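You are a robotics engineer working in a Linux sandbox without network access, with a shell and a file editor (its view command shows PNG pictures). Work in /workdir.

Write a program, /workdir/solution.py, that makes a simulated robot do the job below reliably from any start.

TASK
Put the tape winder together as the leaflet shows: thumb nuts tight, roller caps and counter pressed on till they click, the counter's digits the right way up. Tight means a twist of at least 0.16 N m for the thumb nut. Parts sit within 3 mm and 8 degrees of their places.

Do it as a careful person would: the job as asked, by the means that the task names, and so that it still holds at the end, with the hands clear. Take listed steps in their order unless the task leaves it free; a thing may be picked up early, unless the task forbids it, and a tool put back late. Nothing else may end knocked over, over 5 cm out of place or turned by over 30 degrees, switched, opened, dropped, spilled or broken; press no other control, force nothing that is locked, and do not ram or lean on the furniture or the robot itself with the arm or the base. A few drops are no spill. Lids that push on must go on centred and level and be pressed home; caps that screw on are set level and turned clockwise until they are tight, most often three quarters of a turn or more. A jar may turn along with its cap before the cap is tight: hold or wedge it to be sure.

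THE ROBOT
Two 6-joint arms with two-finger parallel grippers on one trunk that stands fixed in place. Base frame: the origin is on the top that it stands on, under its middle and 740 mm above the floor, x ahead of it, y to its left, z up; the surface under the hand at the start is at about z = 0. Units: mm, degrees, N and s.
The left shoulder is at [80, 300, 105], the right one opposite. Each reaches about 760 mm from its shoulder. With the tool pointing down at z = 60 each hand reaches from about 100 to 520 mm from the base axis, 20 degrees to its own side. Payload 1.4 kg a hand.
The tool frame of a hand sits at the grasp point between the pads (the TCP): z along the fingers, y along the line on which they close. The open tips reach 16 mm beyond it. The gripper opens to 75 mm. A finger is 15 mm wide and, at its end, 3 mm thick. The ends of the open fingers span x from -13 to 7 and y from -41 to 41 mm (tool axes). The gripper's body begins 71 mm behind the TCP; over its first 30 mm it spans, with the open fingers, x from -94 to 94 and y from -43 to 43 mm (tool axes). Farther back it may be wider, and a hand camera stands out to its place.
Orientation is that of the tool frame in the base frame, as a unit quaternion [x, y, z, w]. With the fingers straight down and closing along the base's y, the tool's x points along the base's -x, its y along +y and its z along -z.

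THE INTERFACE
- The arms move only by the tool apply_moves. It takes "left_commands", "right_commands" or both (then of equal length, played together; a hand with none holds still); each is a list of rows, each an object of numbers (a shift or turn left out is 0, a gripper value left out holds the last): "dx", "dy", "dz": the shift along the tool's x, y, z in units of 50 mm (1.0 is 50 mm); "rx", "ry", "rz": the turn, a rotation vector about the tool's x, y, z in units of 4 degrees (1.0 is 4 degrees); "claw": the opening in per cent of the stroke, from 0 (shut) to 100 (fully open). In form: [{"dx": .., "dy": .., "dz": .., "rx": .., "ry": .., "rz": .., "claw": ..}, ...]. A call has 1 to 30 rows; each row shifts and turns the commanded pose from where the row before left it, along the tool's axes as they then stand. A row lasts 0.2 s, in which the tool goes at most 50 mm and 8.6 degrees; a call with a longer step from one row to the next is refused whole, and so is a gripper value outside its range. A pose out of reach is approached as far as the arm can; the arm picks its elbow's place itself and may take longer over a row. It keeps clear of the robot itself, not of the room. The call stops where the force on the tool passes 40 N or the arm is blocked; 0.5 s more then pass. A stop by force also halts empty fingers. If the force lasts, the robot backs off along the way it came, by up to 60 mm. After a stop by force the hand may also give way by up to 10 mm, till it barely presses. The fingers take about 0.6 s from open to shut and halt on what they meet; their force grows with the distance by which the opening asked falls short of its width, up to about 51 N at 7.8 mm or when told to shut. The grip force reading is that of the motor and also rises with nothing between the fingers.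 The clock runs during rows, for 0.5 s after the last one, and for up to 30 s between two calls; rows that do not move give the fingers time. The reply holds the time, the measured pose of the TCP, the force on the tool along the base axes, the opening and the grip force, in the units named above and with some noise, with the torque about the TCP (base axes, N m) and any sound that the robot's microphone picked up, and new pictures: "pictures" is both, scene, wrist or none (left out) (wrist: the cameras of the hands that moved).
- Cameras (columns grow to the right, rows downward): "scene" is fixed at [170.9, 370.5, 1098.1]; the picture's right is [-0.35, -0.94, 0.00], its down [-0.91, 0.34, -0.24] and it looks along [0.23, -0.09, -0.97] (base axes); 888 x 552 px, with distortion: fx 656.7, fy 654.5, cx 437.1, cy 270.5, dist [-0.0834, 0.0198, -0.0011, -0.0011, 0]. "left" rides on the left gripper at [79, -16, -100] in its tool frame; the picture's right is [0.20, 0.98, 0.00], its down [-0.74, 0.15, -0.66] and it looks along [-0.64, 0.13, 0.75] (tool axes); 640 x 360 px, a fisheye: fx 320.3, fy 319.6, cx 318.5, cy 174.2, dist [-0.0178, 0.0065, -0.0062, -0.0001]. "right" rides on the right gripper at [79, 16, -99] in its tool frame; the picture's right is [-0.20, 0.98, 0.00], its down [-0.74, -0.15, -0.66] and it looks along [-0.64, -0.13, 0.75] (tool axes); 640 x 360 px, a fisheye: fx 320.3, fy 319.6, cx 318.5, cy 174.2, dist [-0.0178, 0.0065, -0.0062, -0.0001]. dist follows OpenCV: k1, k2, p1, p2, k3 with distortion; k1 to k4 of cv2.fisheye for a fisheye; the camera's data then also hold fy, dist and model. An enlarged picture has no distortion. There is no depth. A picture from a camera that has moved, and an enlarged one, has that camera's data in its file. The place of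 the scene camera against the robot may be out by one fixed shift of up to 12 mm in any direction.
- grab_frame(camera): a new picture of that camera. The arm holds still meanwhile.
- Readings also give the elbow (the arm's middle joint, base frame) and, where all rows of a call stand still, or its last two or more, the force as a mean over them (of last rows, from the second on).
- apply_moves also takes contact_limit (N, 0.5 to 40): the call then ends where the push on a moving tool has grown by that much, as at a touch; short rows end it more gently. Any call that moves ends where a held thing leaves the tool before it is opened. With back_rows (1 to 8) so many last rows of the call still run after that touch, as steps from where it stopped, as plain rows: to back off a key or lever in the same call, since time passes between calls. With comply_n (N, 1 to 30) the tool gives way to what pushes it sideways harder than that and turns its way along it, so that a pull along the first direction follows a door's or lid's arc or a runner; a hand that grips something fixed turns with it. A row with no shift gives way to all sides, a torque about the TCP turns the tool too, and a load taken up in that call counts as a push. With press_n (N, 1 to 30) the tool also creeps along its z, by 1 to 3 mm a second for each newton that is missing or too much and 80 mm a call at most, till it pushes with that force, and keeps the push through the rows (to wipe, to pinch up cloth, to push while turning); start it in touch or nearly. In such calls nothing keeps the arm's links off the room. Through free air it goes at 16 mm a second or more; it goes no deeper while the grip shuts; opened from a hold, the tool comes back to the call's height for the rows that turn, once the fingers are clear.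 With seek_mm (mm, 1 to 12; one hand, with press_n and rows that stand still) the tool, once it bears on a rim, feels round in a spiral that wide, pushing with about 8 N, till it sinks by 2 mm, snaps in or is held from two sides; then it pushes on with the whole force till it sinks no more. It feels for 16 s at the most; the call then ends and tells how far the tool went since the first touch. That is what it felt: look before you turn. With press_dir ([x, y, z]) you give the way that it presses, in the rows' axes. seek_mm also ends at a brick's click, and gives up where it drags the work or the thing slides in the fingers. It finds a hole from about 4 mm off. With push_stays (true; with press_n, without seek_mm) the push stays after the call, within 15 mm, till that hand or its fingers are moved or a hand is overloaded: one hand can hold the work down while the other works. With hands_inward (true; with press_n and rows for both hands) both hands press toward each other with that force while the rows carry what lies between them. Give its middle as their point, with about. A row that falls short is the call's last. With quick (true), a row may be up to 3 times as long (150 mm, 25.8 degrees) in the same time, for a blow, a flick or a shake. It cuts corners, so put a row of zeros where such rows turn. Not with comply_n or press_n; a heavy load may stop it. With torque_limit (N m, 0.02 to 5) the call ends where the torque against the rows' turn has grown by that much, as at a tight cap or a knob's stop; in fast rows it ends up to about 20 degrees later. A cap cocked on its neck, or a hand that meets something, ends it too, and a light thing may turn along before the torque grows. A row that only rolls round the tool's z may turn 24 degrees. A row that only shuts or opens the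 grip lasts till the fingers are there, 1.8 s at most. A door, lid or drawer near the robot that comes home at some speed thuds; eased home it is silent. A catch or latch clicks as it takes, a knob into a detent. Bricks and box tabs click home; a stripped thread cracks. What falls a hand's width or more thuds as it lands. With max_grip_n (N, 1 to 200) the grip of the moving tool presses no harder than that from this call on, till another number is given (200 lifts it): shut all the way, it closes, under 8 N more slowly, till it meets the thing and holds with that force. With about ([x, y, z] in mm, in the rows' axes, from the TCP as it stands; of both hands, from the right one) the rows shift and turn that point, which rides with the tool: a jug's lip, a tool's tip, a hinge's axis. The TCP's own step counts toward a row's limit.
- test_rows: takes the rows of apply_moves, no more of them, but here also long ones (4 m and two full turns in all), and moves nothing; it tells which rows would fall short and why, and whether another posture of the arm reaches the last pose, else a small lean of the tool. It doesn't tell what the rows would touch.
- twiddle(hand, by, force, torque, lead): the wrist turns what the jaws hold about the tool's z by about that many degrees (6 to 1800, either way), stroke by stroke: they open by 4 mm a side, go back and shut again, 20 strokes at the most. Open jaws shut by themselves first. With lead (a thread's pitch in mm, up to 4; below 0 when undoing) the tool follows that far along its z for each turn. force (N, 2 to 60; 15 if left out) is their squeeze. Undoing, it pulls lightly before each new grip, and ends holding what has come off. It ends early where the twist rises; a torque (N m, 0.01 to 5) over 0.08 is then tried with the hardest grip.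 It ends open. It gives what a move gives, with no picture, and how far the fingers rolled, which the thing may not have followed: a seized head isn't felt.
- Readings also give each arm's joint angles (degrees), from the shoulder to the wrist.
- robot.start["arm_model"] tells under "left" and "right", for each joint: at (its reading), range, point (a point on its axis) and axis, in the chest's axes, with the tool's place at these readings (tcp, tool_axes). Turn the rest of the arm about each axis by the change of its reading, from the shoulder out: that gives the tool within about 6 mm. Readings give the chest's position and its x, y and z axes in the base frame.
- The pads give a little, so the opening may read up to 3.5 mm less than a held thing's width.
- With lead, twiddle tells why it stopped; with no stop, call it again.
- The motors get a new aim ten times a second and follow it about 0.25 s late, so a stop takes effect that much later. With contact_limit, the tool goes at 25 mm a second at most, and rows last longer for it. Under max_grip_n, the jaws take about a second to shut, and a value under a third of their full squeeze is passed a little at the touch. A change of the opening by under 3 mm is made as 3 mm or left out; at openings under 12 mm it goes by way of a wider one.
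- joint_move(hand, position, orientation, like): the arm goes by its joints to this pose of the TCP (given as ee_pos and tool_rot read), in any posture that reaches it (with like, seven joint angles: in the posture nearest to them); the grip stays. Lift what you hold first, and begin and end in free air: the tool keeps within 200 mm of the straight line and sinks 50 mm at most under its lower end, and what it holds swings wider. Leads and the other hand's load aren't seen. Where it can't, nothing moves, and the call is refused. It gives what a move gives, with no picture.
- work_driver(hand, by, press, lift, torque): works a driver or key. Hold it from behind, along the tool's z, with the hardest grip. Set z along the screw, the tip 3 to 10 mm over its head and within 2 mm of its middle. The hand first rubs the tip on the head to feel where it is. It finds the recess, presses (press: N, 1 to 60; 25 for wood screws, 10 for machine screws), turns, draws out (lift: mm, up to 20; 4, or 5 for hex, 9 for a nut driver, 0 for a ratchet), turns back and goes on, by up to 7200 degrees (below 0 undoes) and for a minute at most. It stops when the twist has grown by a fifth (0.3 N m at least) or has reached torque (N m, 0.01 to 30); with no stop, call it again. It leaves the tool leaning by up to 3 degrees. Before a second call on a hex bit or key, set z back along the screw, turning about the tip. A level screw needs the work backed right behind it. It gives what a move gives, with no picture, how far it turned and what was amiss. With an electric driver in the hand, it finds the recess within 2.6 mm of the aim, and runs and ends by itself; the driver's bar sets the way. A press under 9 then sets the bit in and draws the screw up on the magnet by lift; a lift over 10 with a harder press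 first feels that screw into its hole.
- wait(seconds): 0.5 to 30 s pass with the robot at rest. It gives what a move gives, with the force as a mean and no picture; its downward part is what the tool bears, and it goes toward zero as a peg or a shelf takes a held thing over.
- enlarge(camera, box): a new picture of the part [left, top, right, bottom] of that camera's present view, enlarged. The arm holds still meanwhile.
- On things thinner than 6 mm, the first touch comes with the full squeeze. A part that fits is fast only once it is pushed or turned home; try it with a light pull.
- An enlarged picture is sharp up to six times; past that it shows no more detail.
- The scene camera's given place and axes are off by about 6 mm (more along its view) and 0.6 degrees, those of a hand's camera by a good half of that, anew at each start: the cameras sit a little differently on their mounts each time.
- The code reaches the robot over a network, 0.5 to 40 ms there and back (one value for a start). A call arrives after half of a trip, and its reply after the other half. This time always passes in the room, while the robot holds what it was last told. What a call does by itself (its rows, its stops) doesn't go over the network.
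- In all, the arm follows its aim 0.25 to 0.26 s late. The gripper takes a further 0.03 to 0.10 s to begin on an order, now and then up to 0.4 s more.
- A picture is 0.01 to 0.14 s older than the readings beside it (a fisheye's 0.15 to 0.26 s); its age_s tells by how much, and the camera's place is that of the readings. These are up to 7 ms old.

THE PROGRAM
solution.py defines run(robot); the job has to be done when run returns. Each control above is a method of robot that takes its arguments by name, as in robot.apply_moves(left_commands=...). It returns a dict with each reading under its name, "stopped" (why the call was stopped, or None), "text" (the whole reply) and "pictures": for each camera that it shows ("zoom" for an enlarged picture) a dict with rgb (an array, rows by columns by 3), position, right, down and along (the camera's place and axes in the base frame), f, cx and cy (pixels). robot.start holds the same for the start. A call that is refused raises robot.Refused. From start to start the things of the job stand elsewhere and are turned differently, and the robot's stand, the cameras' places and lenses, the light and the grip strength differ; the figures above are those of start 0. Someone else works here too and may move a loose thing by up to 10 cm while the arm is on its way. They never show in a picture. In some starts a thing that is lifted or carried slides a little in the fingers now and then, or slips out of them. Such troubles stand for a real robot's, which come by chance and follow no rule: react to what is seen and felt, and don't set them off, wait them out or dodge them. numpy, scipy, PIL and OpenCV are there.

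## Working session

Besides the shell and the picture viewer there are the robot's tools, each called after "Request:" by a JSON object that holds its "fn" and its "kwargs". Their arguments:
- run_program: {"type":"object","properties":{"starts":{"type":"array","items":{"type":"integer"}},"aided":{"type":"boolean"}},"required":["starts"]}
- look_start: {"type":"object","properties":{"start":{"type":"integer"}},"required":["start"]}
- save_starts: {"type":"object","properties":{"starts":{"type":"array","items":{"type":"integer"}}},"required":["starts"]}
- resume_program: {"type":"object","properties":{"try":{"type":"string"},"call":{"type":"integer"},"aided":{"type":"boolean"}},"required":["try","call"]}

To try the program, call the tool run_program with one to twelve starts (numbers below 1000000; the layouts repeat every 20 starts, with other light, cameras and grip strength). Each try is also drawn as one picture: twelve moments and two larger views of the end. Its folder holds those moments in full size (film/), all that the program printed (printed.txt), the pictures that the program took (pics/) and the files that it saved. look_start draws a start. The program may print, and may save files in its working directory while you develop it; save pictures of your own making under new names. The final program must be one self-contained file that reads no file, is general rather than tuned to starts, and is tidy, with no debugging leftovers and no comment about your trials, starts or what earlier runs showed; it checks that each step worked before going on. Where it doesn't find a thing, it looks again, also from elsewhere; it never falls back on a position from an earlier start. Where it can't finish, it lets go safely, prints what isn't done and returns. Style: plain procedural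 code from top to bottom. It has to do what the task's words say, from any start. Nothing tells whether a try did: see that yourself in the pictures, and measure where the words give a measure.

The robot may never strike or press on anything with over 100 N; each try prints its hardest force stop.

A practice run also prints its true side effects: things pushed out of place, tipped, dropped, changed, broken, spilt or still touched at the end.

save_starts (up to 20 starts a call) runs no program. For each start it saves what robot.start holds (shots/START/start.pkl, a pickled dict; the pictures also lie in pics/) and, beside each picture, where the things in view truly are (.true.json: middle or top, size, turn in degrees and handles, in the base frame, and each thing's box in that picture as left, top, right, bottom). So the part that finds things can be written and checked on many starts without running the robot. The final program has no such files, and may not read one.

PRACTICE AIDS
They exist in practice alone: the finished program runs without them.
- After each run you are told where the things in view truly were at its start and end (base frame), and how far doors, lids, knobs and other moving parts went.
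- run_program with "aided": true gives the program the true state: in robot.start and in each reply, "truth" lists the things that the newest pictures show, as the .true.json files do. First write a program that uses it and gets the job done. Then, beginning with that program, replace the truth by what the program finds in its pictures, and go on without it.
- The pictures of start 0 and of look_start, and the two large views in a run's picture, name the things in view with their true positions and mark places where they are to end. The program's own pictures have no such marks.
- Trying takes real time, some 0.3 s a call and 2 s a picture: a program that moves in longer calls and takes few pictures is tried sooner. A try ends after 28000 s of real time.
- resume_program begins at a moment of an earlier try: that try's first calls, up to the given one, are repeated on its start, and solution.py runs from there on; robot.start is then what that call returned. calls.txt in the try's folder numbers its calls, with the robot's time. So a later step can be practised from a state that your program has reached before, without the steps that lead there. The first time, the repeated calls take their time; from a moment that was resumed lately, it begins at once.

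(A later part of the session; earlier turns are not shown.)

```bash
cd /workdir && sed -n 481,960p solution.py
```

```text
    corners, fingers = np.array(CAMERA_CORNERS + BODY_CORNERS), finger_shape(round(gap))
    room = headroom(apply(T, corners))
    for thing in S.things:
        if thing is not S.held and thing is not but:
            if apart(thing.pose, T) < thing.reach + 190:
                room = min(room, room_between(T, corners, HAND_SOLIDS, thing))
            if apart(thing.pose, T) < thing.reach + 100:
                room = min(room, 3 * room_between(T, outer_points(fingers), fingers.solids, thing))
    return room


def way_clearance(T):
    """How far the hand at T and what it holds stay from everything."""
    room = clearance(T, S.gap)
    if S.held:
        pose, points = T @ S.grip, outer_points(S.held.form)[::2]
        room = min([room, headroom(apply(pose, points))] +
                   [room_between(pose, points, S.held.form.solids, thing) for thing in S.things
                    if thing is not S.held and apart(thing.pose, pose) < thing.reach + 90])
    return room


def raised(T, z):
    """The readings for T lifted to a height, and drawn in or tilted as far as that needs."""
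    angle, distance = bearing(T[:3, 3]), radius(T[:3, 3])
    attitude = turn(2, -angle) @ shift(*-T[:3, 3]) @ T
    for inward, tilt in DETOURS:
        place = shift(*polar(angle, distance - inward, max(z, T[2, 3])))
        q = readings_for(place @ turn(2, angle) @ turn(1, -tilt) @ attitude)
        if q is not None:
            return q
    raise Trouble('the hand cannot rise there')


def rise(height):
    steer([raised(S.tool, S.tool[2, 3] + z) for z in np.linspace(0, height, int(height / 15) + 2)[1:]], pause=False)


def travel(T, height=0):
    """Moves the tool through free air, over whatever is in the way, to about T lifted to a height."""
    goal = raised(T, height)
    T = true_pose(goal)
    margin = min(22, way_clearance(S.tool) - 1, way_clearance(T) - 1)
    for z in (None, 70, 90, 110, 130, 160, 200):
        stops = [S.q] + [raised(P, z) for P in (S.tool, T) if z and P[2, 3] < z] + [goal]
        way = [q for a, b in zip(stops, stops[1:]) for q in np.linspace(a, b, int(np.abs(b - a).max() / 2.5) + 2)[1:]]
        if all(way_clearance(true_pose(q)) > margin for q in way):
            break
    steer(stops[1:])
    anchor()


# ---------------------------------------------------------------- seeing

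def project(picture, points):
    """The pixels of points that are given in the base frame."""
    x, y, z = np.moveaxis(apply(picture.view, points), -1, 0)
    if picture.dist is None:
        scale = 1 / np.maximum(z, 1e-3)
    else:
        r = np.hypot(x, y) + 1e-9
        angle = np.arctan2(r, z)
        scale = angle * np.polyval(np.r_[picture.dist[::-1], 1], np.minimum(angle**2, 1.7)) / r
    return np.stack([picture.fx * x * scale + picture.cx, picture.fy * y * scale + picture.cy], -1)


def sample(image, pixels):
    flat = pixels.reshape(-1, 2).astype(np.float32)
    grid = np.resize(flat, (len(flat) // 1000 + 1, 1000, 2))
    values = cv2.remap(image, grid, None, cv2.INTER_LINEAR, borderMode=cv2.BORDER_REPLICATE)
    return values.reshape(-1, image.shape[2])[:len(flat)].reshape(pixels.shape[:-1] + (-1,))


def in_frame(picture, pixels, margin=4):
    return ((pixels > margin) & (pixels < np.array(picture.image.shape[1::-1]) - 1 - margin)).all(-1)


def place_camera(picture, tool):
    picture.tool = tool
    picture.view = inv(tool @ S.mount)
    picture.eye = (tool @ S.mount)[:3, 3]
    return picture


def as_picture(data):
    picture = SimpleNamespace(image=cv2.GaussianBlur(data['rgb'].astype(np.float32), (0, 0), 0.7),
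                              fx=data['f'], fy=data.get('fy', data['f']), cx=data['cx'], cy=data['cy'],
                              dist=data.get('dist'), q=S.q, fingers=finger_shape(round(S.gap, 1)))
    return place_camera(picture, S.tool)


def box_picture(left, top, right, bottom):
    return as_picture(S.robot.enlarge(camera='left', box=[float(left), float(top), float(right), float(bottom)])
                      ['pictures']['zoom'])


def wide_picture():
    return box_picture(110, 0, 530, 150)


def close_picture(points, margin=12):
    """An enlarged picture that shows these points."""
    pixels = project(place_camera(S.lens, S.tool), points)
    centre = np.clip((pixels.min(0) + pixels.max(0)) / 2, (60, 30), (580, 330))
    half = np.clip(np.abs(pixels - centre).max(0) + margin, 45, 190)
    return box_picture(*np.maximum(centre - half, 0), *np.minimum(centre + half, (640, 360)))


def past_fingers(picture, points, margin):
    to_tool = inv(picture.tool)
    return ~hidden(apply(to_tool, points), apply(to_tool, picture.eye), picture.fingers.solids, margin)


def unhidden(picture, points, but=None):
    """Which points are hidden neither by the fingers nor by a known thing."""
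    free = past_fingers(picture, points, 0.3 if but is S.held else 1.5)
    for thing in S.things:
        pose = picture.tool @ S.grip if thing is S.held else thing.pose
        if thing is not but and np.linalg.norm(pose[:3, 3] - points.mean(0)) < 300:
            free &= ~hidden(apply(inv(pose), points), apply(inv(pose), picture.eye), thing.form.solids, 1.0)
    return free


def visible_edges(picture, thing, T):
    """A thing's edges that can be seen when it is at T. The base's include some of the parts that sit on it."""
    eye = apply(inv(T), picture.eye)
    edges = outline(thing.form, eye)
    edges = edges[in_frame(picture, project(picture, apply(T, edges[:, :3])))]
    edges = edges[~hidden(edges[:, :3], eye, thing.form.solids, -0.3)]
    edges = edges[unhidden(picture, apply(T, edges[:, :3]), thing)] if len(edges) else edges
    for part in S.things if thing is S.base else []:
        if part.seat is not None:
            more = visible_edges(picture, part, part.pose)[::2]
            edges = np.vstack([edges, np.c_[apply(part.seat, more[:, :3]), more[:, 3:] @ part.seat[:3, :3].T]])
    return edges


def edge_pixels(picture, T, edges):
    """The pixels of edge points, and the unit normals of the edges there."""
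    pixels = project(picture, apply(T, edges[..., :3]))
    along = project(picture, apply(T, edges[..., :3] + 0.05 * edges[..., 3:])) - pixels
    along /= np.linalg.norm(along, axis=-1, keepdims=True) + 1e-12
    return pixels, along[..., ::-1] * (1, -1)


def steps_across(picture, pixels, normals, reach):
    """Where the picture has steps along each normal, and how clear they are."""
    offsets = np.arange(-reach - 1, reach + 1.01, 0.5)
    grid = pixels[:, None] + offsets[:, None] * normals[:, None]
    sideways = (normals[:, ::-1] * (-1, 1))[:, None]
    colours = sum(sample(picture.image, grid + k * sideways) for k in (-1.2, 0, 1.2)) / 3
    change = colours[:, 2:] - colours[:, :-2]
    size = np.sqrt(change.mean(2)**2 + 3 * change.var(2))
    before, here, after = size[:, :-2], size[:, 1:-1], size[:, 2:]
    where = offsets[2:-2] + 0.25 * (before - after) / np.minimum(before - 2 * here + after, -1e-6)
    contrast = here / (0.03 * colours.mean(2)[:, 2:-2] + 1.2)
    peak = (here > before) & (here >= after)
    return peak * where, peak * contrast**2 / (contrast**2 + 2) * np.sqrt(np.minimum(contrast, 9))


def fit_edges(pictures, edges_of, expected, spread, reaches, T):
    """The pose near the expected one at which a shape's edges lie on the pictures' edges, and the share that do."""
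    share = 0
    for reach in reaches:
        views = []
        for picture in pictures:
            edges = edges_of(picture, T)
            if len(edges):
                pixels, normals = edge_pixels(picture, T, edges)
                steps = steps_across(picture, pixels, normals, int(np.ceil(1.5 * reach)))
                views.append((picture, edges[:, :3], pixels, normals, *steps))
        if sum(len(view[1]) for view in views) < 12:
            return T, 0
        for turn_number in range(4):
            sigma = max(0.6 * reach * 0.8**turn_number, 0.6)
            H = np.diag(1 / np.square(spread))
            b = -H @ untwist(inv(expected) @ T)
            nudged = [T] + [T @ twist(0.01 * unit) for unit in np.eye(6)]
            hits = []
            for picture, points, pixels, normals, where, clear in views:
                across = np.array([((project(picture, apply(P, points)) - pixels) * normals).sum(1) for P in nudged])
                J = (across[1:] - across[0]).T / 0.01
                misses = where - across[0][:, None]
                merit = clear * np.exp(-0.5 * (misses / sigma)**2)
                best = np.arange(len(points)), merit.argmax(1)
                weight = np.minimum(merit[best], 1) / (1 + (misses[best] / (0.6 * sigma))**2) / (2 * sigma**2)
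                H += J.T @ (J * weight[:, None])
                b += J.T @ (weight * misses[best])
                hits.append((np.abs(misses[best]) < max(1.2, 0.6 * reach)) & (clear[best] > 0.4))
            T = T @ twist(np.linalg.solve(H, b))
            share = np.concatenate(hits).mean()
    return T, share


def swing_onto_edges(picture, thing, T, span):
    """Moves a pose across the view, by up to span degrees, to where its edges agree best with the picture."""
    edges = visible_edges(picture, thing, T)
    if not len(edges):
        return T
    normals = edge_pixels(picture, T, edges)[1]
    ticks = np.linspace(-span, span, 25)
    swings = [inv(picture.view) @ turn(0, a) @ turn(1, b) @ picture.view @ T for a in ticks for b in ticks]
    pixels = np.array([project(picture, apply(P, edges[:, :3])) for P in swings])
    blur = np.clip(0.55 * picture.fx * np.radians(span / 12), 1.2, 4)
    agreement = sample(edge_directions(picture.image, blur), pixels) * -doubled(*normals.T)
    return swings[(agreement.sum(-1) * in_frame(picture, pixels)).sum(-1).argmax()]


def fit_thing(picture, thing, expected, spread, slack):
    """Fits a thing whose edges may lie up to slack mm from where they are expected. A doubtful fit is tried again
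    from the best place within that slack."""
    distance = np.linalg.norm(picture.eye - expected[:3, 3])
    scale = picture.fx / distance

    def edges_of(picture, T):
        return visible_edges(picture, thing, T)

    def fit(start, slack):
        first, last = np.clip(slack * scale, 3, 45), max(2, 0.45 * scale)
        reaches = np.geomspace(first, last, 3 + int(first > 4 * last) + int(first > 8 * last))
        return fit_edges([picture], edges_of, expected, spread, reaches, start)

    best = fit(expected, slack)
    if best[1] < 0.85:
        other = fit(swing_onto_edges(picture, thing, expected, np.degrees(1.5 * slack / distance)), 0.5 * slack)
        best = other if other[1] > best[1] + 0.03 else best
    return best[0], best[1] / thing.plain


def edge_directions(image, blur):
    """The direction of the edge at each pixel, as the cosine and sine of twice its angle; zero where there is none."""
    image = cv2.GaussianBlur(image, (0, 0), blur)
    gx, gy = cv2.Sobel(image, -1, 1, 0) / 8, cv2.Sobel(image, -1, 0, 1) / 8
    floor = 3 * ((0.02 * image.mean(2) + 1) / blur)**2
    return doubled(gy, -gx).sum(2) / ((gx * gx + gy * gy).sum(2) + floor)[..., None]


def doubled(x, y):
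    return np.stack([x * x - y * y, 2 * x * y], -1)


def colour_gap(colours, wanted):
    """How unlike the wanted colour these are, with little weight on brightness; under 1 is alike."""
    ratio = np.log((colours * S.balance + 12) / (wanted + 12))
    return np.hypot(ratio.std(-1) / (0.15 + 0.15 * np.log(wanted + 12).std()), ratio.mean(-1) / 0.6)


def view_from_above(picture, centre, half, z, step):
    """The picture laid out on a level plane round a centre: the plane's points, their colours, and which are seen."""
    ticks = np.arange(-half, half, step)
    points = np.stack(np.broadcast_arrays(centre[0] + ticks[None], centre[1] + ticks[:, None], z), -1)
    pixels = project(picture, points)
    return points, sample(picture.image, pixels), in_frame(picture, pixels)


def middle_of_view(picture):
    ray = inv(picture.view)[:3, :3] @ (0, -0.4, 1)
    return picture.eye - ray * picture.eye[2] / ray[2]


def correlate(image, points, values, step):
    """For each cell, the mean of the image at the points round it, times their values."""
    cells = np.round(points[:, :2] / step).astype(int)
    half = np.abs(cells).max()
    kernel = np.zeros((2 * half + 1, 2 * half + 1), np.float32)
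    np.add.at(kernel, (cells[:, 1] + half, cells[:, 0] + half), values / len(cells))
    return cv2.filter2D(image.astype(np.float32), -1, kernel, borderType=cv2.BORDER_CONSTANT)


# ---------------------------------------------------------------- finding the camera, the base and the arm's errors

def park_right_arm():
    """Draws the idle right hand back from the work."""
    position = np.array(S.reply['right_ee_pos'])
    axes = Rotation.from_quat(S.reply['right_tool_rot']).as_matrix()
    way = np.array([210, -330, max(position[2], 150)]) - position
    count = int(np.linalg.norm(way) / 25) + 1
    row = dict(zip(('dx', 'dy', 'dz'), (axes.T @ way / count / 50).tolist()))
    take_in(S.robot.apply_moves(right_commands=[row] * count))


def calibrate_camera():
    """Finds how the camera sits on the hand from pictures of the fingers."""
    pictures = []
    for gap in (9, 41, 75):
        set_claw(gap)
        pictures.append(place_camera(box_picture(190, 80, 450, 280), np.eye(4)))

    def edges_of(picture, T):
        edges = np.vstack(picture.fingers.edges)
        return edges[in_frame(picture, project(picture, apply(T, edges[:, :3])))]

    T, share = fit_edges(pictures, edges_of, np.eye(4), (3, 3, 3, 0.35, 0.35, 0.35),
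                         (45, 35, 25, 16, 10, 6, 4, 3, 2), np.eye(4))
    if share > 0.6:
        S.mount = inv(T) @ S.mount
    return share > 0.6


def best_rectangle(points, votes, half_x, half_y):
    """The pose at which a rectangle covers the most votes in a view from above, and their mean there."""
    cells = np.array([(x, y, 0) for x in range(2 - half_x, half_x, 4) for y in range(2 - half_y, half_y, 4)])
    scores = np.array([correlate(votes, apply(turn(2, yaw), cells), 1, 4) for yaw in range(0, 180, 3)])
    yaw, row, column = np.unravel_index(scores.argmax(), scores.shape)
    return shift(*points[row, column, :2], 0) @ turn(2, 3 * yaw), scores.max()


def guess_base(picture):
    """Rough poses of the base from the green of its plate, both ways round."""
    points, colours, seen = view_from_above(picture, middle_of_view(picture), 380, 13, 4)
    logs = np.log((colours + 8) / (np.percentile(colours[seen], 70, axis=0) + 8))
    green = seen & (logs[..., 1] - logs[..., 0] > 0.17) & (logs[..., 1] - logs[..., 2] > 0.02)
    T, score = best_rectangle(points, green - 0.4 * (seen & ~green & (logs.mean(-1) > -0.8)), 135, 80)
    return [T, T @ turn(2, 180)] if score > 0.15 else []


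def place_base(T):
    S.base.pose = T
    for thing in S.things:
        if thing.seat is not None:
            thing.pose = T @ thing.seat


def find_base(picture):
    """The base's pose in a picture, wherever it has got to, or None."""
    before, fits = S.base.pose, []
    for guess in guess_base(picture) + [before] * bool(S.things):
        place_base(guess)
        T, _ = fit_thing(picture, S.base, guess, (30, 30, 30, 6, 6, 6), 20)
        place_base(T)
        fits.append(fit_thing(picture, S.base, T, (30, 30, 30, 6, 6, 6), 8))
    place_base(before)
    T, share = max(fits, key=lambda fit: fit[1], default=(None, 0))
    return T if share > 0.55 else None


def search_base():
    """Looks round for the base and returns the picture that shows it."""
    for angle, distance, z, tilt in ((0, 250, 200, 20), (-15, 210, 190, 16), (15, 320, 220, 25), (-40, 250, 200, 20),
                                     (40, 250, 200, 20), (0, 370, 220, 28)):
        travel(hand_pose(polar(angle, distance, z), angle, tilt))
        picture = wide_picture()
        T = find_base(picture)
        if T is not None:
            place_base(T)
            return picture
    raise Trouble('the winder base was not found')


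def fit_arm(sightings):
    """Fits the joints' offsets and flex, and the base's pose, to sightings of the base from several postures. The
    readings' origin follows from the tool's place having been read rightly at the start."""
    first = true_pose(sightings[0].q) @ sightings[0].seen
    level = shift(*first[:2, 3], 0) @ turn(2, heading(first[:3, 0]))
    postures = np.array([S.first_q] + [sighting.q for sighting in sightings])
    loads = np.array([weights(q) for q in postures])
    usual_flex = np.array([0, 0.09, 0.08, 0.6, 0.5, 0])
    spread = np.r_[1e-3, [4] * 5, 1e-3, 0.05, 0.1, 0.5, 0.7, 1e-3, 40, 40, 3, 0.02, 0.02, 10, [0.15] * 3, [0.3] * 3]

    def origin_and_tools(x):
        tools = [forward(q) for q in postures + x[:6] + (usual_flex + x[6:12]) * loads]
        return shift(*(forward(S.first_q) - tools[0])[:3, 3]), tools[1:]

    def misfit(x):
        origin, tools = origin_and_tools(x)
        to_base, mount = inv(level @ twist(x[12:18])) @ origin, twist(x[18:])
        return np.concatenate([untwist(to_base @ tool @ mount @ sighting.seen) / (0.5, 0.5, 0.4, 0.1, 0.1, 0.15)
                               for tool, sighting in zip(tools, sightings)])

    fit = least_squares(lambda x: np.r_[misfit(x * spread), x], np.zeros(24), loss='soft_l1', f_scale=2, max_nfev=25)
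    x = spread * fit.x
    S.offset, S.flex, S.origin = x[:6], usual_flex + x[6:12], origin_and_tools(x)[0]
    S.base.pose, S.tool = level @ twist(x[12:18]), true_pose(S.q)
    return twist(x[18:])


def pose_looking_at(point, yaw, tilt, distance):
    """The tool's pose from which the camera sees the point at a distance, well clear of the fingers."""
    T = hand_pose((0, 0, 0), yaw, tilt)
    return shift(*(point - apply(T @ S.mount, distance * np.array([0, -0.42, 0.91])))) @ T


def sight_base(picture, span):
    """The joint readings of a picture, the base's pose in it as seen from the tool, and how well that fits."""
    T = swing_onto_edges(picture, S.base, S.base.pose, span)
    T, share = fit_thing(picture, S.base, T, (10, 10, 10, 3, 3, 3), 7)
    return SimpleNamespace(q=picture.q, seen=inv(picture.tool) @ T, share=share)


def calibrate_arm():
    """Looks at the base from many postures to learn how far the joint readings are from the truth."""
    sightings = [sight_base(search_base(), 2)]
    fit_arm(sightings)
    for x, yaw, tilt, distance in ((0, 0, 20, 260), (40, -35, 15, 240), (-40, -45, 32, 250), (-50, 0, 40, 230),
                                   (-40, 40, 30, 230), (30, 45, 18, 230), (70, 10, 5, 200), (60, -60, 20, 210),
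                                   (-60, -15, 20, 200), (0, 15, 35, 280)):
        point = apply(S.base.pose, (x, 0, 20))
        travel(pose_looking_at(point, bearing(point) + yaw, tilt, distance), 125)
        picture = wide_picture()
        sightings.append(sight_base(picture, 6 if len(sightings) < 5 else 2))
        best = max(sighting.share for sighting in sightings)
        sightings = [sighting for sighting in sightings if sighting.share > best - 0.17]
        mount = fit_arm(sightings)
    if len(sightings) < 6 or best < 0.6:
        raise Trouble('the base was not seen well enough to guide the arm')
    S.mount = mount @ S.mount
    S.things.append(S.base)
    plate = apply(S.base.pose, [(x, y, PLATE_HEIGHT) for x in range(-120, 121, 10) for y in range(-70, 71, 10)])
    pixels = project(picture, plate)
    S.balance = PLATE_COLOUR / np.median(sample(picture.image, pixels[in_frame(picture, pixels)]), axis=0)


def begin(robot):
    vars(S).clear()
    S.robot, S.held, S.started, S.things, S.trays, S.clicked = robot, None, None, [], {}, False
    S.origin, S.offset, S.flex = np.eye(4), np.zeros(6), np.zeros(6)
    S.aim, S.bias, S.balance = None, np.zeros(6), np.ones(3)
    S.base = SimpleNamespace(name='winder base', form=BASE, reach=157, plain=1, pose=np.eye(4), seat=None)
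    take_in(robot.start)
    S.first_q, S.aim, S.command = S.q, S.q, forward(S.q)
    camera = robot.start['pictures']['left']
    seat = shift(*camera['position'])
    seat[:3, :3] = Rotation.from_matrix(np.c_[camera['right'], camera['down'], camera['along']]).as_matrix()
    S.mount = inv(S.tool) @ seat
    S.lens = as_picture(camera)
    park_right_arm()
    travel(hand_pose(S.tool[:3, 3], bearing(S.tool[:3, 3]), 20), 200)
    for angle in (25, 50, -20, 0):
        travel(hand_pose(polar(angle, 250, 200), angle, 20))
        if calibrate_camera():
            return
    raise Trouble('the fingers were not seen clearly')


# ---------------------------------------------------------------- finding the parts

def new_part(name, pose, share):
    return SimpleNamespace(name=name, pose=pose, seat=None, share=share, **vars(KINDS[name]))


def colour_misfit(picture, part, T):
    """How unlike its kind a part at T is in colour."""
    points = apply(T, part.patch)
    pixels = project(picture, points)
    seen = in_frame(picture, pixels) & unhidden(picture, points, part)
    return np.median(colour_gap(sample(picture.image, pixels[seen]), part.colour)) if seen.mean() > 0.3 else 9


def middle(part):
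    return apply(part.pose, (0, 0, part.height / 2))


def lowest(form, T):
    return apply(T, outer_points(form))[:, 2].min()


def resting_poses(name, angle, floors):
    """The ways in which a kind of part can rest on floors, leaning by an angle."""
    sort, square = KINDS[name], name == 'counter'
    turns = [turn(2, way) @ turn(1, angle) @ turn(2, spin)
             for way in range(0, 360, 12 if square or 45 <= angle <= 90 else 40 if angle % 180 else 360)
             for spin in range(0, 360, 90 if square and angle % 180 else 360)]
    return [shift(0, 0, floor - lowest(sort.form, T)) @ T for T in turns for floor in floors]


def along_sight(picture, points, z):
    """Where the lines of sight through the points pass a height."""
    rays = points - picture.eye
    return picture.eye + rays * (z - picture.eye[2]) / rays[..., 2:]


def sighted_at(picture, point, sort, T):
    """A pose moved sideways till the middle of the part's upper side is in line with a point."""
    centre = apply(T, (0, 0, sort.patch[0, 2]))
    return shift(*along_sight(picture, point, centre[2]) - centre) @ T


def guess_parts(picture, name, poses):
    """Parts of a kind at rough poses, the likeliest first. Tile by tile of the view from above, the picture is
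    compared with the colour and the edges that each of the given poses would show there."""
```

```bash
cd /workdir && sed -n 961,1440p solution.py
```

```text
    sort, guesses = KINDS[name], []
    level, step = TRAY_FLOOR + sort.patch[0, 2], 1.25 if sort.reach < 40 else 2
    for tile in middle_of_view(picture) + [(x, y, level) for x in range(-240, 241, 120) for y in range(-240, 241, 120)]:
        points, colours, seen = view_from_above(picture, tile, 70 + 1.5 * sort.reach, level, step)
        seen[seen] = past_fingers(picture, points[seen], 3)
        inner = seen & (np.abs(points - tile).max(-1) < 61)
        alike = seen & (colour_gap(colours, sort.colour) < 1.3)
        directions = edge_directions(colours, 0.9) * seen[..., None]
        for pose in poses if (inner & alike).sum() > 20 else []:
            T = sighted_at(picture, tile, sort, pose)
            eye = apply(inv(T), picture.eye)
            edges = outline(sort.form, eye)
            edges = edges[~hidden(edges[:, :3], eye, sort.form.solids, -0.3)]
            spots, ends, patch = (along_sight(picture, apply(T, p), level) - tile
                                  for p in (edges[:, :3], edges[:, :3] + 0.1 * edges[:, 3:], sort.patch))
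            along = doubled(*((ends - spots) / np.linalg.norm(ends - spots + 1e-9, axis=1, keepdims=True)).T[:2])
            score = sum(correlate(directions[..., k], spots, along[:, k], step) for k in (0, 1))
            score *= correlate(alike, patch, 1, step) > 0.55
            peaks = inner & (score > 0.2) & (score == cv2.dilate(score, np.ones((15, 15))))
            guesses += [(value, point, pose) for value, point in zip(score[peaks], points[peaks])]
    guesses.sort(key=lambda guess: -guess[0])
    parts = [new_part(name, sighted_at(picture, point, sort, pose), value) for value, point, pose in guesses[:200]]
    return [part for part in parts if is_new(picture, part)]


def fit_loose(picture, part, leeway, tipping, slack):
    """Fits a loose part whose height and lean are known so well. A crank is also tried with its knob turned to the
    darkest place."""
    spread = (max(leeway, 5), max(leeway, 5), leeway, tipping, tipping, 6 if part.keyed else 0.01)
    fits = [fit_thing(picture, part, part.pose if tipping > 1 else upright(part.pose), spread, slack)]
    if part.name == 'crank flange':
        knob = post(*KNOB, 0, 4, 16)[:, :3]
        T = min((fits[0][0] @ turn(2, yaw) for yaw in range(0, 360, 2)),
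                key=lambda T: sample(picture.image, project(picture, apply(T, knob))).mean())
        fits += [fit_thing(picture, part, T @ turn(2, yaw), spread, 2) for yaw in (0, -8, 8)]
    return max(fits, key=lambda fit: fit[1])


def over_plate(T):
    return (np.abs(apply(inv(S.base.pose), T[:3, 3])[:2]) < (135, 80)).all()


def on_leaflet(point):
    x, y, _ = apply(inv(S.base.pose), point)
    return abs(x) < 300 and y > (190 if abs(x) < 150 else 215)


def spot_parts(picture, name):
    """The upright parts of a kind that a picture shows on the trays, each with the share of its edges that are seen."""
    tried = []
    for part in guess_parts(picture, name, resting_poses(name, 0, [TRAY_FLOOR])):
        if len(tried) < 8 and all(apart(part.pose, other.pose) > part.reach for other in tried if other.share > 0.8):
            part.pose, part.share = fit_loose(picture, part, 2, 0.2, 2.5)
            tried.append(part)
    return [part for part in tried if part.share > 0.55 and colour_misfit(picture, part, part.pose) < 1.2]


def examine(guesses):
    """Takes a close picture of a place, fits the best guesses for each way of resting there, and returns the one
    that explains most of the picture's edges, or None. A place where a part was missed before counts for less."""
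    points = apply(guesses[0].pose, outer_points(guesses[0].form))
    if not in_frame(S.lens, project(place_camera(S.lens, S.tool), points)).all():
        look_towards(middle(guesses[0]))
    picture = close_picture(points, 25)
    tried, fits = [], []
    for part in guesses:
        alike = [T for T in tried if abs(lean(T) - lean(part.pose)) < 1]
        if len(alike) < (8 if part.keyed else 4) and all(angle_between(T, part.pose) > 20 or apart(T, part.pose) > 6
                                                        for T in alike):
            tried.append(part.pose)
            part.pose, part.share = fit_loose(picture, part, 15, 6, 3.5)
            misfit = colour_misfit(picture, part, part.pose)
            if part.share > 0.55 and misfit < 1.5 and is_new(picture, part):
                misses = sum(np.linalg.norm(middle(part) - place) < 15 for place in S.misses)
                part.share -= 0.15 * misfit + 0.12 * misses
                fits.append(part)
    return max(fits, default=None, key=lambda part: (part.share - 0.38 + 0.05 * (lean(part.pose) < 4)) *
               len(visible_edges(picture, part, part.pose))**0.5)


def spot_stray(picture, name):
    """A part of a kind that is not known yet, however it lies, or None."""
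    sort, found = KINDS[name], []
    floors = (3, 22, 45) if sort.reach > 27 else (7,) if name == 'counter' else (7, 40)
    guesses = [part for angle in (0, *sort.leans)
               for part in guess_parts(picture, name, resting_poses(name, angle, floors))]
    guesses.sort(key=lambda part: -part.share)
    for _ in range(4):
        if guesses and not any(part and part.share > 0.65 for part in found):
            spots = along_sight(picture, np.array([middle(part) for part in guesses]), 10)
            here = np.linalg.norm(spots - spots[0], axis=1) < sort.reach
            found.append(examine([part for part, near in zip(guesses, here) if near]))
            guesses = [part for part, near in zip(guesses, here) if not near]
    return max(filter(None, found), default=None, key=lambda part: part.share)


def is_new(picture, part):
    """Whether a part is none of the known ones, nor a drawing on the leaflet, and has something to rest on."""
    others, below = S.things[1:], along_sight(picture, middle(part)[None], -5)
    if any(hidden(apply(inv(twin.pose), below), apply(inv(twin.pose), picture.eye), twin.form.solids, 0)[0]
           for twin in known(part.name)):
        return False
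    borne = (over_plate(part.pose) or lowest(part.form, part.pose) < 25 or
             any(apart(part.pose, other.pose) < part.reach + other.reach for other in others))
    return (borne and middle(part)[2] > -5 and not on_leaflet(below[0]) and
            all(np.linalg.norm(middle(part) - middle(other)) > 0.6 * part.reach for other in others))


def look_towards(point, distance=290):
    """Brings the camera over a point, or as near to that as the arm can, and takes a wide picture."""
    least = np.interp(radius(point), (300, 700), (14, 33))
    poses = [pose_looking_at(point, bearing(point), tilt, distance) for tilt in np.arange(least, max(least, 26) + 1, 3)]
    travel(next((T for T in poses if readings_for(T) is not None), poses[0]), 130)
    return wide_picture()


def known(name):
    return [thing for thing in S.things if thing.name == name]


def forget(part):
    S.things = [thing for thing in S.things if thing is not part]


def tray_views():
    return apply(S.base.pose, [(-285, 40, 0), (285, 20, 0), (-285, 120, 0), (285, 110, 0)])


def find_tray(picture, side):
    """Updates the pose of the left or right tray from its colour."""
    points, colours, seen = view_from_above(picture, middle_of_view(picture), 300, 8, 4)
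    seen[seen] = unhidden(picture, points[seen])
    votes = seen * (1.5 * (colour_gap(colours, TRAY_COLOURS[side]) < (0.9, 0.6)[side]) - 0.5)
    T, score = best_rectangle(points, votes, 122, 122)
    if score > 0.3 or side not in S.trays:
        S.trays[side] = T


def off_rims(points):
    """How far points lie beside the trays' rims."""
    return np.min([np.abs(np.abs(apply(inv(T), points)[..., :2]).max(-1) - 119) - 5 for T in S.trays.values()], axis=0)


def survey():
    """Looks for the parts on both sides of the base, and keeps the best seen where there seem to be too many."""
    for number, point in enumerate(tray_views()):
        picture = look_towards(point)
        found = [part for name in KINDS for part in spot_parts(picture, name)]
        for part in sorted(found, key=lambda part: -part.share - part.reach / 200):
            if all(apart(part.pose, other.pose) > 0.8 * (part.reach + other.reach) for other in S.things[1:]):
                S.things.append(part)
                if len(known(part.name)) > sum(job.name == part.name for job in JOBS):
                    forget(min(known(part.name), key=lambda other: other.share))
        if number < 2:
            find_tray(picture, number)


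def search(name, near):
    """Looks for one more part of a kind: near a point first, then on the trays and all round the base. One that is
    not seen clearly is taken only if there is no better."""
    around = apply(S.base.pose, [(x, y, 0) for x, y in ((0, 0), (-130, 130), (130, 130), (200, -120), (0, -150),
                                                        (-200, -150), (420, 60), (-380, -100))])
    found = []
    for point in [near] + sorted([*tray_views(), *around], key=lambda point: np.linalg.norm(point - near)):
        if not any(part.share > 0.6 for part in found):
            found += filter(None, [spot_stray(look_towards(np.r_[point[:2], 0]), name)])
    if not found:
        raise Trouble('a ' + name + ' was not found')
    S.things.append(max(found, key=lambda part: part.share))


def find_again(part):
    forget(part)
    search(part.name, part.pose[:3, 3])


# ---------------------------------------------------------------- planning a grasp

SET_DOWN_TILTS = range(-43, 42, 4)


def grasp_pose(part, yaw, tilt, side=0):
    """The tool's pose with a standing or leaning part's axis between the pads and the fingertips at the part's height
    for that, or with a fallen part's thickest place between the pads."""
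    T = hand_pose((0, 0, 0), yaw, tilt, side)
    tips = apply(T, [(x, y * grip_width(part, yaw) / 2, 16) for x in (-6, 7) for y in (-1, 1)])[:, 2].min()
    if fallen(part):
        place = apply(part.pose, (0, 0, 0.6 * part.height)) - apply(T, (0, 0, 10))
        return shift(*place[:2], max(place[2], lowest(part.form, part.pose) + 2.5 - tips)) @ T
    pinch = apply(T, (0.6 + 0.15 * (tilt - 20), 0, 16))
    return part.pose @ turn(2, -heading(part.pose[:3, 0])) @ shift(-pinch[0], -pinch[1], part.grip_z - tips) @ T


def fallen(part):
    return lean(part.pose) > 33


def grip_width(part, yaw):
    """The part's width between fingers that face along yaw."""
    if part.name == 'counter':
        return 32 if abs(turn(2, yaw)[:3, 1] @ part.pose[:3, 1]) > 0.7 else 40
    return 24 if 'flange' in part.name else 2 * part.reach


def within_reach(T, spare=10):
    """Whether the arm reaches T with something to spare."""
    outward = polar(bearing(T[:3, 3]), spare, 0) - polar(0, 0, 0)
    return all(readings_for(shift(*way) @ T) is not None for way in (outward + (0, 0, 6), -outward))


def awkwardness(T, room):
    """A cost for working at T with that much room round the hand."""
    away = abs(wrap(heading(T[:3, 1]) - 90 - bearing(T[:3, 3])))
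    return away / 10 + away**2 / 1000 + 1.5 * max(0, 16 - room) if room > 4 else np.inf


def grasp_cost(part, T, yaw):
    """A cost for taking a part with the tool at T, which grows where a fingertip comes down near a tray's rim."""
    gap = min(75, grip_width(part, yaw) + 18)
    tips = apply(T, [(x, side * (gap / 2 + 2), 17) for x in (-6, 7) for side in (-1, 1)])
    near_rim = max(0, 8 - off_rims(tips).min()) * (tips[:, 2].min() < RIM_HEIGHT + 4)
    return awkwardness(T, clearance(T, gap, part)) + 3 * near_rim if within_reach(T) else np.inf


def off_upright(part, T):
    """How far a part at T is from standing; a ring may stand on either end."""
    return min(lean(T), 180 - lean(T)) if part.name in ('full roll', 'empty core', 'guide roller') else lean(T)


def plan_placing(part, grip, width, job):
    """The cost of the best way to seat a part that is held so, and its turn on the seat."""
    options = []
    for spin in [0] if part.keyed else range(0, 360, 10):
        T = S.base.pose @ job.seat @ turn(2, spin) @ inv(grip)
        swung = [S.base.pose @ job.seat @ turn(2, spin + side * job.swing) @ inv(grip) for side in (-1, 1)]
        poses = [shift(0, 0, z) @ P for P in [T] + swung for z in (0, job.top + 10)]
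        if all(within_reach(P) for P in poses):
            room = min(clearance(T, width + 12, part), clearance(shift(0, 0, job.mouth) @ T, width, part))
            options.append((awkwardness(T, room) + 3 * (not all(within_reach(P, 20) for P in poses)), spin))
    return min(options, default=(np.inf, None))


def plan_grasp(part, job, steepest):
    """The best yaw, tilt and sideways tilt to take a part for a job, or just to move it, or None."""
    yaws = bearing(part.pose[:3, 3]) + np.arange(-70, 71, 10)
    if part.name == 'counter':
        yaws = heading(part.pose[:3, 0]) + np.arange(0, 360, 90)
    options = []
    for tilt in range(10, steepest + 1, 3):
        for yaw in yaws:
            for side in (0, -5, 5, -10, 10) if part.name == 'counter' else (0,):
                cost = grasp_cost(part, grasp_pose(part, yaw, tilt, side), yaw)
                options.append((cost + 0.5 * abs(tilt - 16) + 0.7 * abs(side), yaw, tilt, side))
    best, choice = np.inf, None
    for cost, yaw, tilt, side in sorted(options):
        if cost < best and job:
            grip = inv(grasp_pose(part, yaw, tilt)) @ part.pose
            cost += plan_placing(part, grip, grip_width(part, yaw), job)[0]
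        if cost < best:
            best, choice = cost, (yaw, tilt, side)
    return choice


def plan_righting(part):
    """The best yaw, tilt and sideways tilt to take a fallen part so that the hand can turn it upright, or None."""
    yaws = bearing(part.pose[:3, 3]) + np.arange(-60, 61, 15)
    if lean(part.pose) < 160:
        yaws = heading(part.pose[:3, 2]) + np.array([0, 180])
    elif part.name == 'counter':
        yaws = heading(part.pose[:3, 0]) + np.arange(0, 360, 90)
    options = []
    for yaw in yaws:
        for tilt in range(-40, 46, 5):
            for side in range(-30, 31, 10):
                T = grasp_pose(part, yaw, tilt, side)
                cost = grasp_cost(part, T, yaw)
                if cost < np.inf:
                    left = min(off_upright(part, hand_pose((0, 0, 0), 0, turned_to) @ inv(T) @ part.pose)
                               for turned_to in SET_DOWN_TILTS)
                    options.append((max(left, 15) + 0.3 * cost + abs(side) + 5 * (tilt < 0), yaw, tilt, side))
    return min(options)[1:] if options else None


def plan_setting_down():
    """The tool's pose that sets the held part on the table in front of the base, as nearly upright as it can, and
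    facing as it will on the base if that matters."""
    options = []
    for spot in apply(S.base.pose, [(x, y, 0) for x in (40, -20, -80, -140) for y in (-150, -175)]):
        for away in (-50, -25, 0, 25, 50):
            for tilt in SET_DOWN_TILTS:
                T = hand_pose((0, 0, 0), bearing(spot) + away, tilt)
                floor = min(lowest(S.held.form, T @ S.grip), apply(T, [(-6, 0, 17), (7, 0, 17)])[:, 2].min() - 1)
                T = shift(*spot[:2] - (T @ S.grip)[:2, 3], -floor) @ T
                askew = S.held.keyed * abs(heading((inv(S.base.pose) @ T @ S.grip)[:3, 0]))
                cost = off_upright(S.held, T @ S.grip) + 0.05 * abs(away) + 0.07 * askew + 0.02 * radius(spot)
                options.append((cost, T))
    for _, T in sorted(options, key=lambda option: option[0]):
        if within_reach(T) and clearance(T, S.width + 12) > 6 and way_clearance(shift(0, 0, 22) @ T) > 6:
            return T
    raise Trouble('there is no place to set the ' + S.held.name + ' down')


def new_job(name, place, z, mouth, inside, play, top=0, cant=0, swing=0):
    """Where a part goes on the base. Its foot meets its guide at the height mouth, with that much play, is on the
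    guide below the height inside, and has to clear the height top before. It is offered with a cant, and needs room
    for a swing to both sides. The job keeps the heights as counted from the seat."""
    return SimpleNamespace(name=name, seat=shift(*place, z), mouth=mouth - z, inside=inside - z, play=play,
                           top=max(mouth, top) - z, cant=cant, swing=swing)


JOBS = ([new_job('counter', SOCKET, 14, 21.85, 19.5, 1.1)] +
        [new_job('lower flange', place, 17.5, 67.1, 65, 1.5) for place in SPINDLES] +
        [new_job('empty core', SPINDLES[1], 20.5, 37.5, 35, 1.1, top=67, cant=8),
         new_job('full roll', SPINDLES[0], 20.5, 37.5, 35, 1.1, top=67, cant=8),
         new_job('upper flange', SPINDLES[0], 40.7, 67.1, 65, 1.5),
         new_job('crank flange', SPINDLES[1], 40.7, 67.1, 65, 1.5)] +
        [new_job('thumb nut', place, 58.3, 67.1, 66.7, 1, swing=40) for place in SPINDLES[::-1]] +
        [new_job('guide roller', place, 17.5, 51.9, 49.5, 1.1) for place in PINS] +
        [new_job('roller cap', place, 44, 51.9, 50.9, 1) for place in PINS])


# ---------------------------------------------------------------- taking a part

def joint_shifts(point, goal):
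    """The turns of the waist, shoulder and wrist that bring a point on the hand to a goal, and the way in mm
    that each of them makes up."""
    carried = apply(inv(S.tool), point)
    joints = np.eye(6)[[0, 1, 3]]
    rates = np.array([apply(true_pose(S.q + 0.1 * unit), carried) - point for unit in joints]).T / 0.1
    turns = np.linalg.solve(rates, goal - point)
    return turns[:, None] * joints, turns * np.linalg.norm(rates, axis=0)


def settle(point, goal, tolerances):
    """Brings a point on the hand to a goal. Joints stick and jump, so each one that is too far off backs away and
    creeps in from the same side every time, until it comes to rest near enough."""
    carried = apply(inv(S.tool), point)
    for _ in range(4):
        turns, ways = joint_shifts(apply(S.tool, carried), goal)
        off = np.abs(ways) > tolerances
        if not off.any():
            return
        moving = turns[off].any(0)
        goal_q = S.q + turns[off].sum(0)
        end = goal_q - SAG + moving * (FRICTION + BACKLASH + S.bias)
        start = end - moving * (2 * (FRICTION + BACKLASH) + RUN_UP)
        run_up = [end - moving * RUN_UP * share for share in np.linspace(0.9, 0, 7)]
        command([start, start] + run_up + [end], 12)
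        S.bias = np.clip(S.bias + 0.5 * moving * (goal_q - S.q), -0.5, 0.5)


def look_at_loose(part, slack):
    """Updates a loose part's pose from a close picture; tells whether it was seen there."""
    picture = close_picture(apply(part.pose, outer_points(part.form)), 2.5 * slack + 10)
    T, share = fit_loose(picture, part, 2.5, 0.2, slack) if lean(part.pose) < 4 else (None, 0)
    if share < 0.7:
        leaning = fit_loose(picture, part, 5, 5, slack)
        T, share = leaning if leaning[1] > share + 0.08 else (T, share)
    seen = share > 0.8 or share > 0.55 and colour_misfit(picture, part, T) < 2.2
    if seen:
        part.pose = T
    return seen


def miss(part, why):
    """Gives up this try at a part that is not as it seemed, after looking for it anew."""
    if part is not S.started:
        S.misses.append(middle(part))
        rise(40)
        find_again(part)
    raise Trouble(why)


def follow(part, slack):
    if not look_at_loose(part, slack):
        miss(part, 'the ' + part.name + ' was not where it had been')


def look_in_hand():
    """Updates the held part's pose in the fingers; it may have slid, swung or been rolled by the pads."""
    part, spin = S.held, 2 if S.held.keyed else 0.01
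    expected = S.tool @ S.grip
    picture = close_picture(apply(expected, outer_points(part.form)), 25)
    T, share = fit_thing(picture, part, expected, (2, 2, 2, 2, 2, spin), 2.5)
    pinch = hand_pose(apply(S.tool, (0, 0, 10)), heading(S.tool[:3, 1]) - 90, 0)
    for slide in (shift(0, 0, 5), shift(0, 0, -6), shift(6, 0, 0), shift(-6, 0, 0), turn(1, 10), turn(1, -10),
                  turn(0, 7), turn(0, -7), turn(1, 22), turn(1, -22), shift(0, 0, 10)):
        if share < 0.75:
            other = fit_thing(picture, part, pinch @ slide @ inv(pinch) @ expected, (3, 2, 4, 4, 6, 2 * spin), 3)
            T, share = other if other[1] > share + 0.05 else (T, share)
    if share < 0.5 or not holding():
        raise Trouble('the ' + part.name + ' was not seen in the fingers')
    S.grip = inv(S.tool) @ T


def holding():
    return S.width - 5 < S.gap < S.width + 3


def take(part, yaw, tilt, side):
    S.width, was_fallen = grip_width(part, yaw), fallen(part)
    set_claw(S.width + 18)
    T = grasp_pose(part, yaw, tilt, side)
    travel(T, T[2, 3] + part.height - part.grip_z + 18)
    follow(part, 6)
    if fallen(part) != was_fallen:
        raise Trouble('the ' + part.name + ' does not lie as it seemed to')
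    T = grasp_pose(part, yaw, tilt, side)
    steer([raised(T, T[2, 3] + 16), need(shift(0, 0, 4) @ T)], step=12)
    for _ in range(3):
        follow(part, 3)
        goal = grasp_pose(part, yaw, tilt, side)[:3, 3]
        ways = joint_shifts(S.tool[:3, 3], goal)[1]
        if (np.abs(ways) < 2).all():
            break
        settle(S.tool[:3, 3], goal, (1.8, 1.4, 1.6))
        if (np.abs(ways) < 7).all():
            break
    set_claw(0, part.squeeze)
    if not holding():
        set_claw(S.width + 18)
        miss(part, 'the fingers did not close on the ' + part.name)
    if not part.keyed:
        part.pose = part.pose @ turn(2, heading(part.pose[:3, :3].T @ S.tool[:3, 1]) - 90)
    S.held, S.grip = part, inv(S.tool) @ part.pose
    S.grip = shift(0, -apply(S.grip, (0, 0, part.grip_z + 5))[1], 0) @ S.grip


def lift():
    """Lifts the held part clear, also of any spindle or pin that it may be on."""
    foot = S.tool @ S.grip
    rise(max(25, (78 - foot[2, 3]) * over_plate(foot)))


def let_go():
    """Opens the fingers, takes them clear and returns the part that they held."""
    part = S.held
    relax()
    part.pose, S.held = S.tool @ S.grip, None
    set_claw(S.width + 12)
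    rise(40)
    return part


def set_down():
    """Sets the held part on the table and returns it."""
    T = plan_setting_down()
    travel(T, T[2, 3] + 25)
    steer([need(shift(0, 0, 10) @ T), need(shift(0, 0, 2) @ T)], step=5)
    bear((0, 0, -1.5))
    return let_go()


# ---------------------------------------------------------------- putting a part on

def look_at_base():
    """Updates the poses of the base and of all that is on it, and returns the picture."""
    picture = box_picture(130, 0, 510, 230)
    T, share = fit_thing(picture, S.base, upright(S.base.pose), (3, 3, 1.5, 0.3, 0.3, 1), 3)
    if share < 0.6:
        wider = fit_thing(picture, S.base, upright(S.base.pose), (10, 10, 2, 0.3, 0.3, 4), 9)
        T, share = wider if wider[1] > share + 0.04 else (T, share)
    if share < 0.42:
        rise(40)
        search_base()
        raise Trouble('the base was not where it had been')
    place_base(T)
    return picture


def look_at_work():
    """Updates the poses of the base and of the held part."""
    expected = S.tool @ S.grip
    T, share = fit_thing(look_at_base(), S.held, expected, (0.5, 0.5, 0.5, 0.5, 0.5, 0.5), 1.5)
    if share < 0.6 or np.abs(untwist(inv(expected) @ T)).max() > 0.35 or not holding():
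        look_in_hand()


def over_seat(job, spin, height, cant=0):
    """The tool's pose with the held part at a height over its seat, canted towards the hand."""
```

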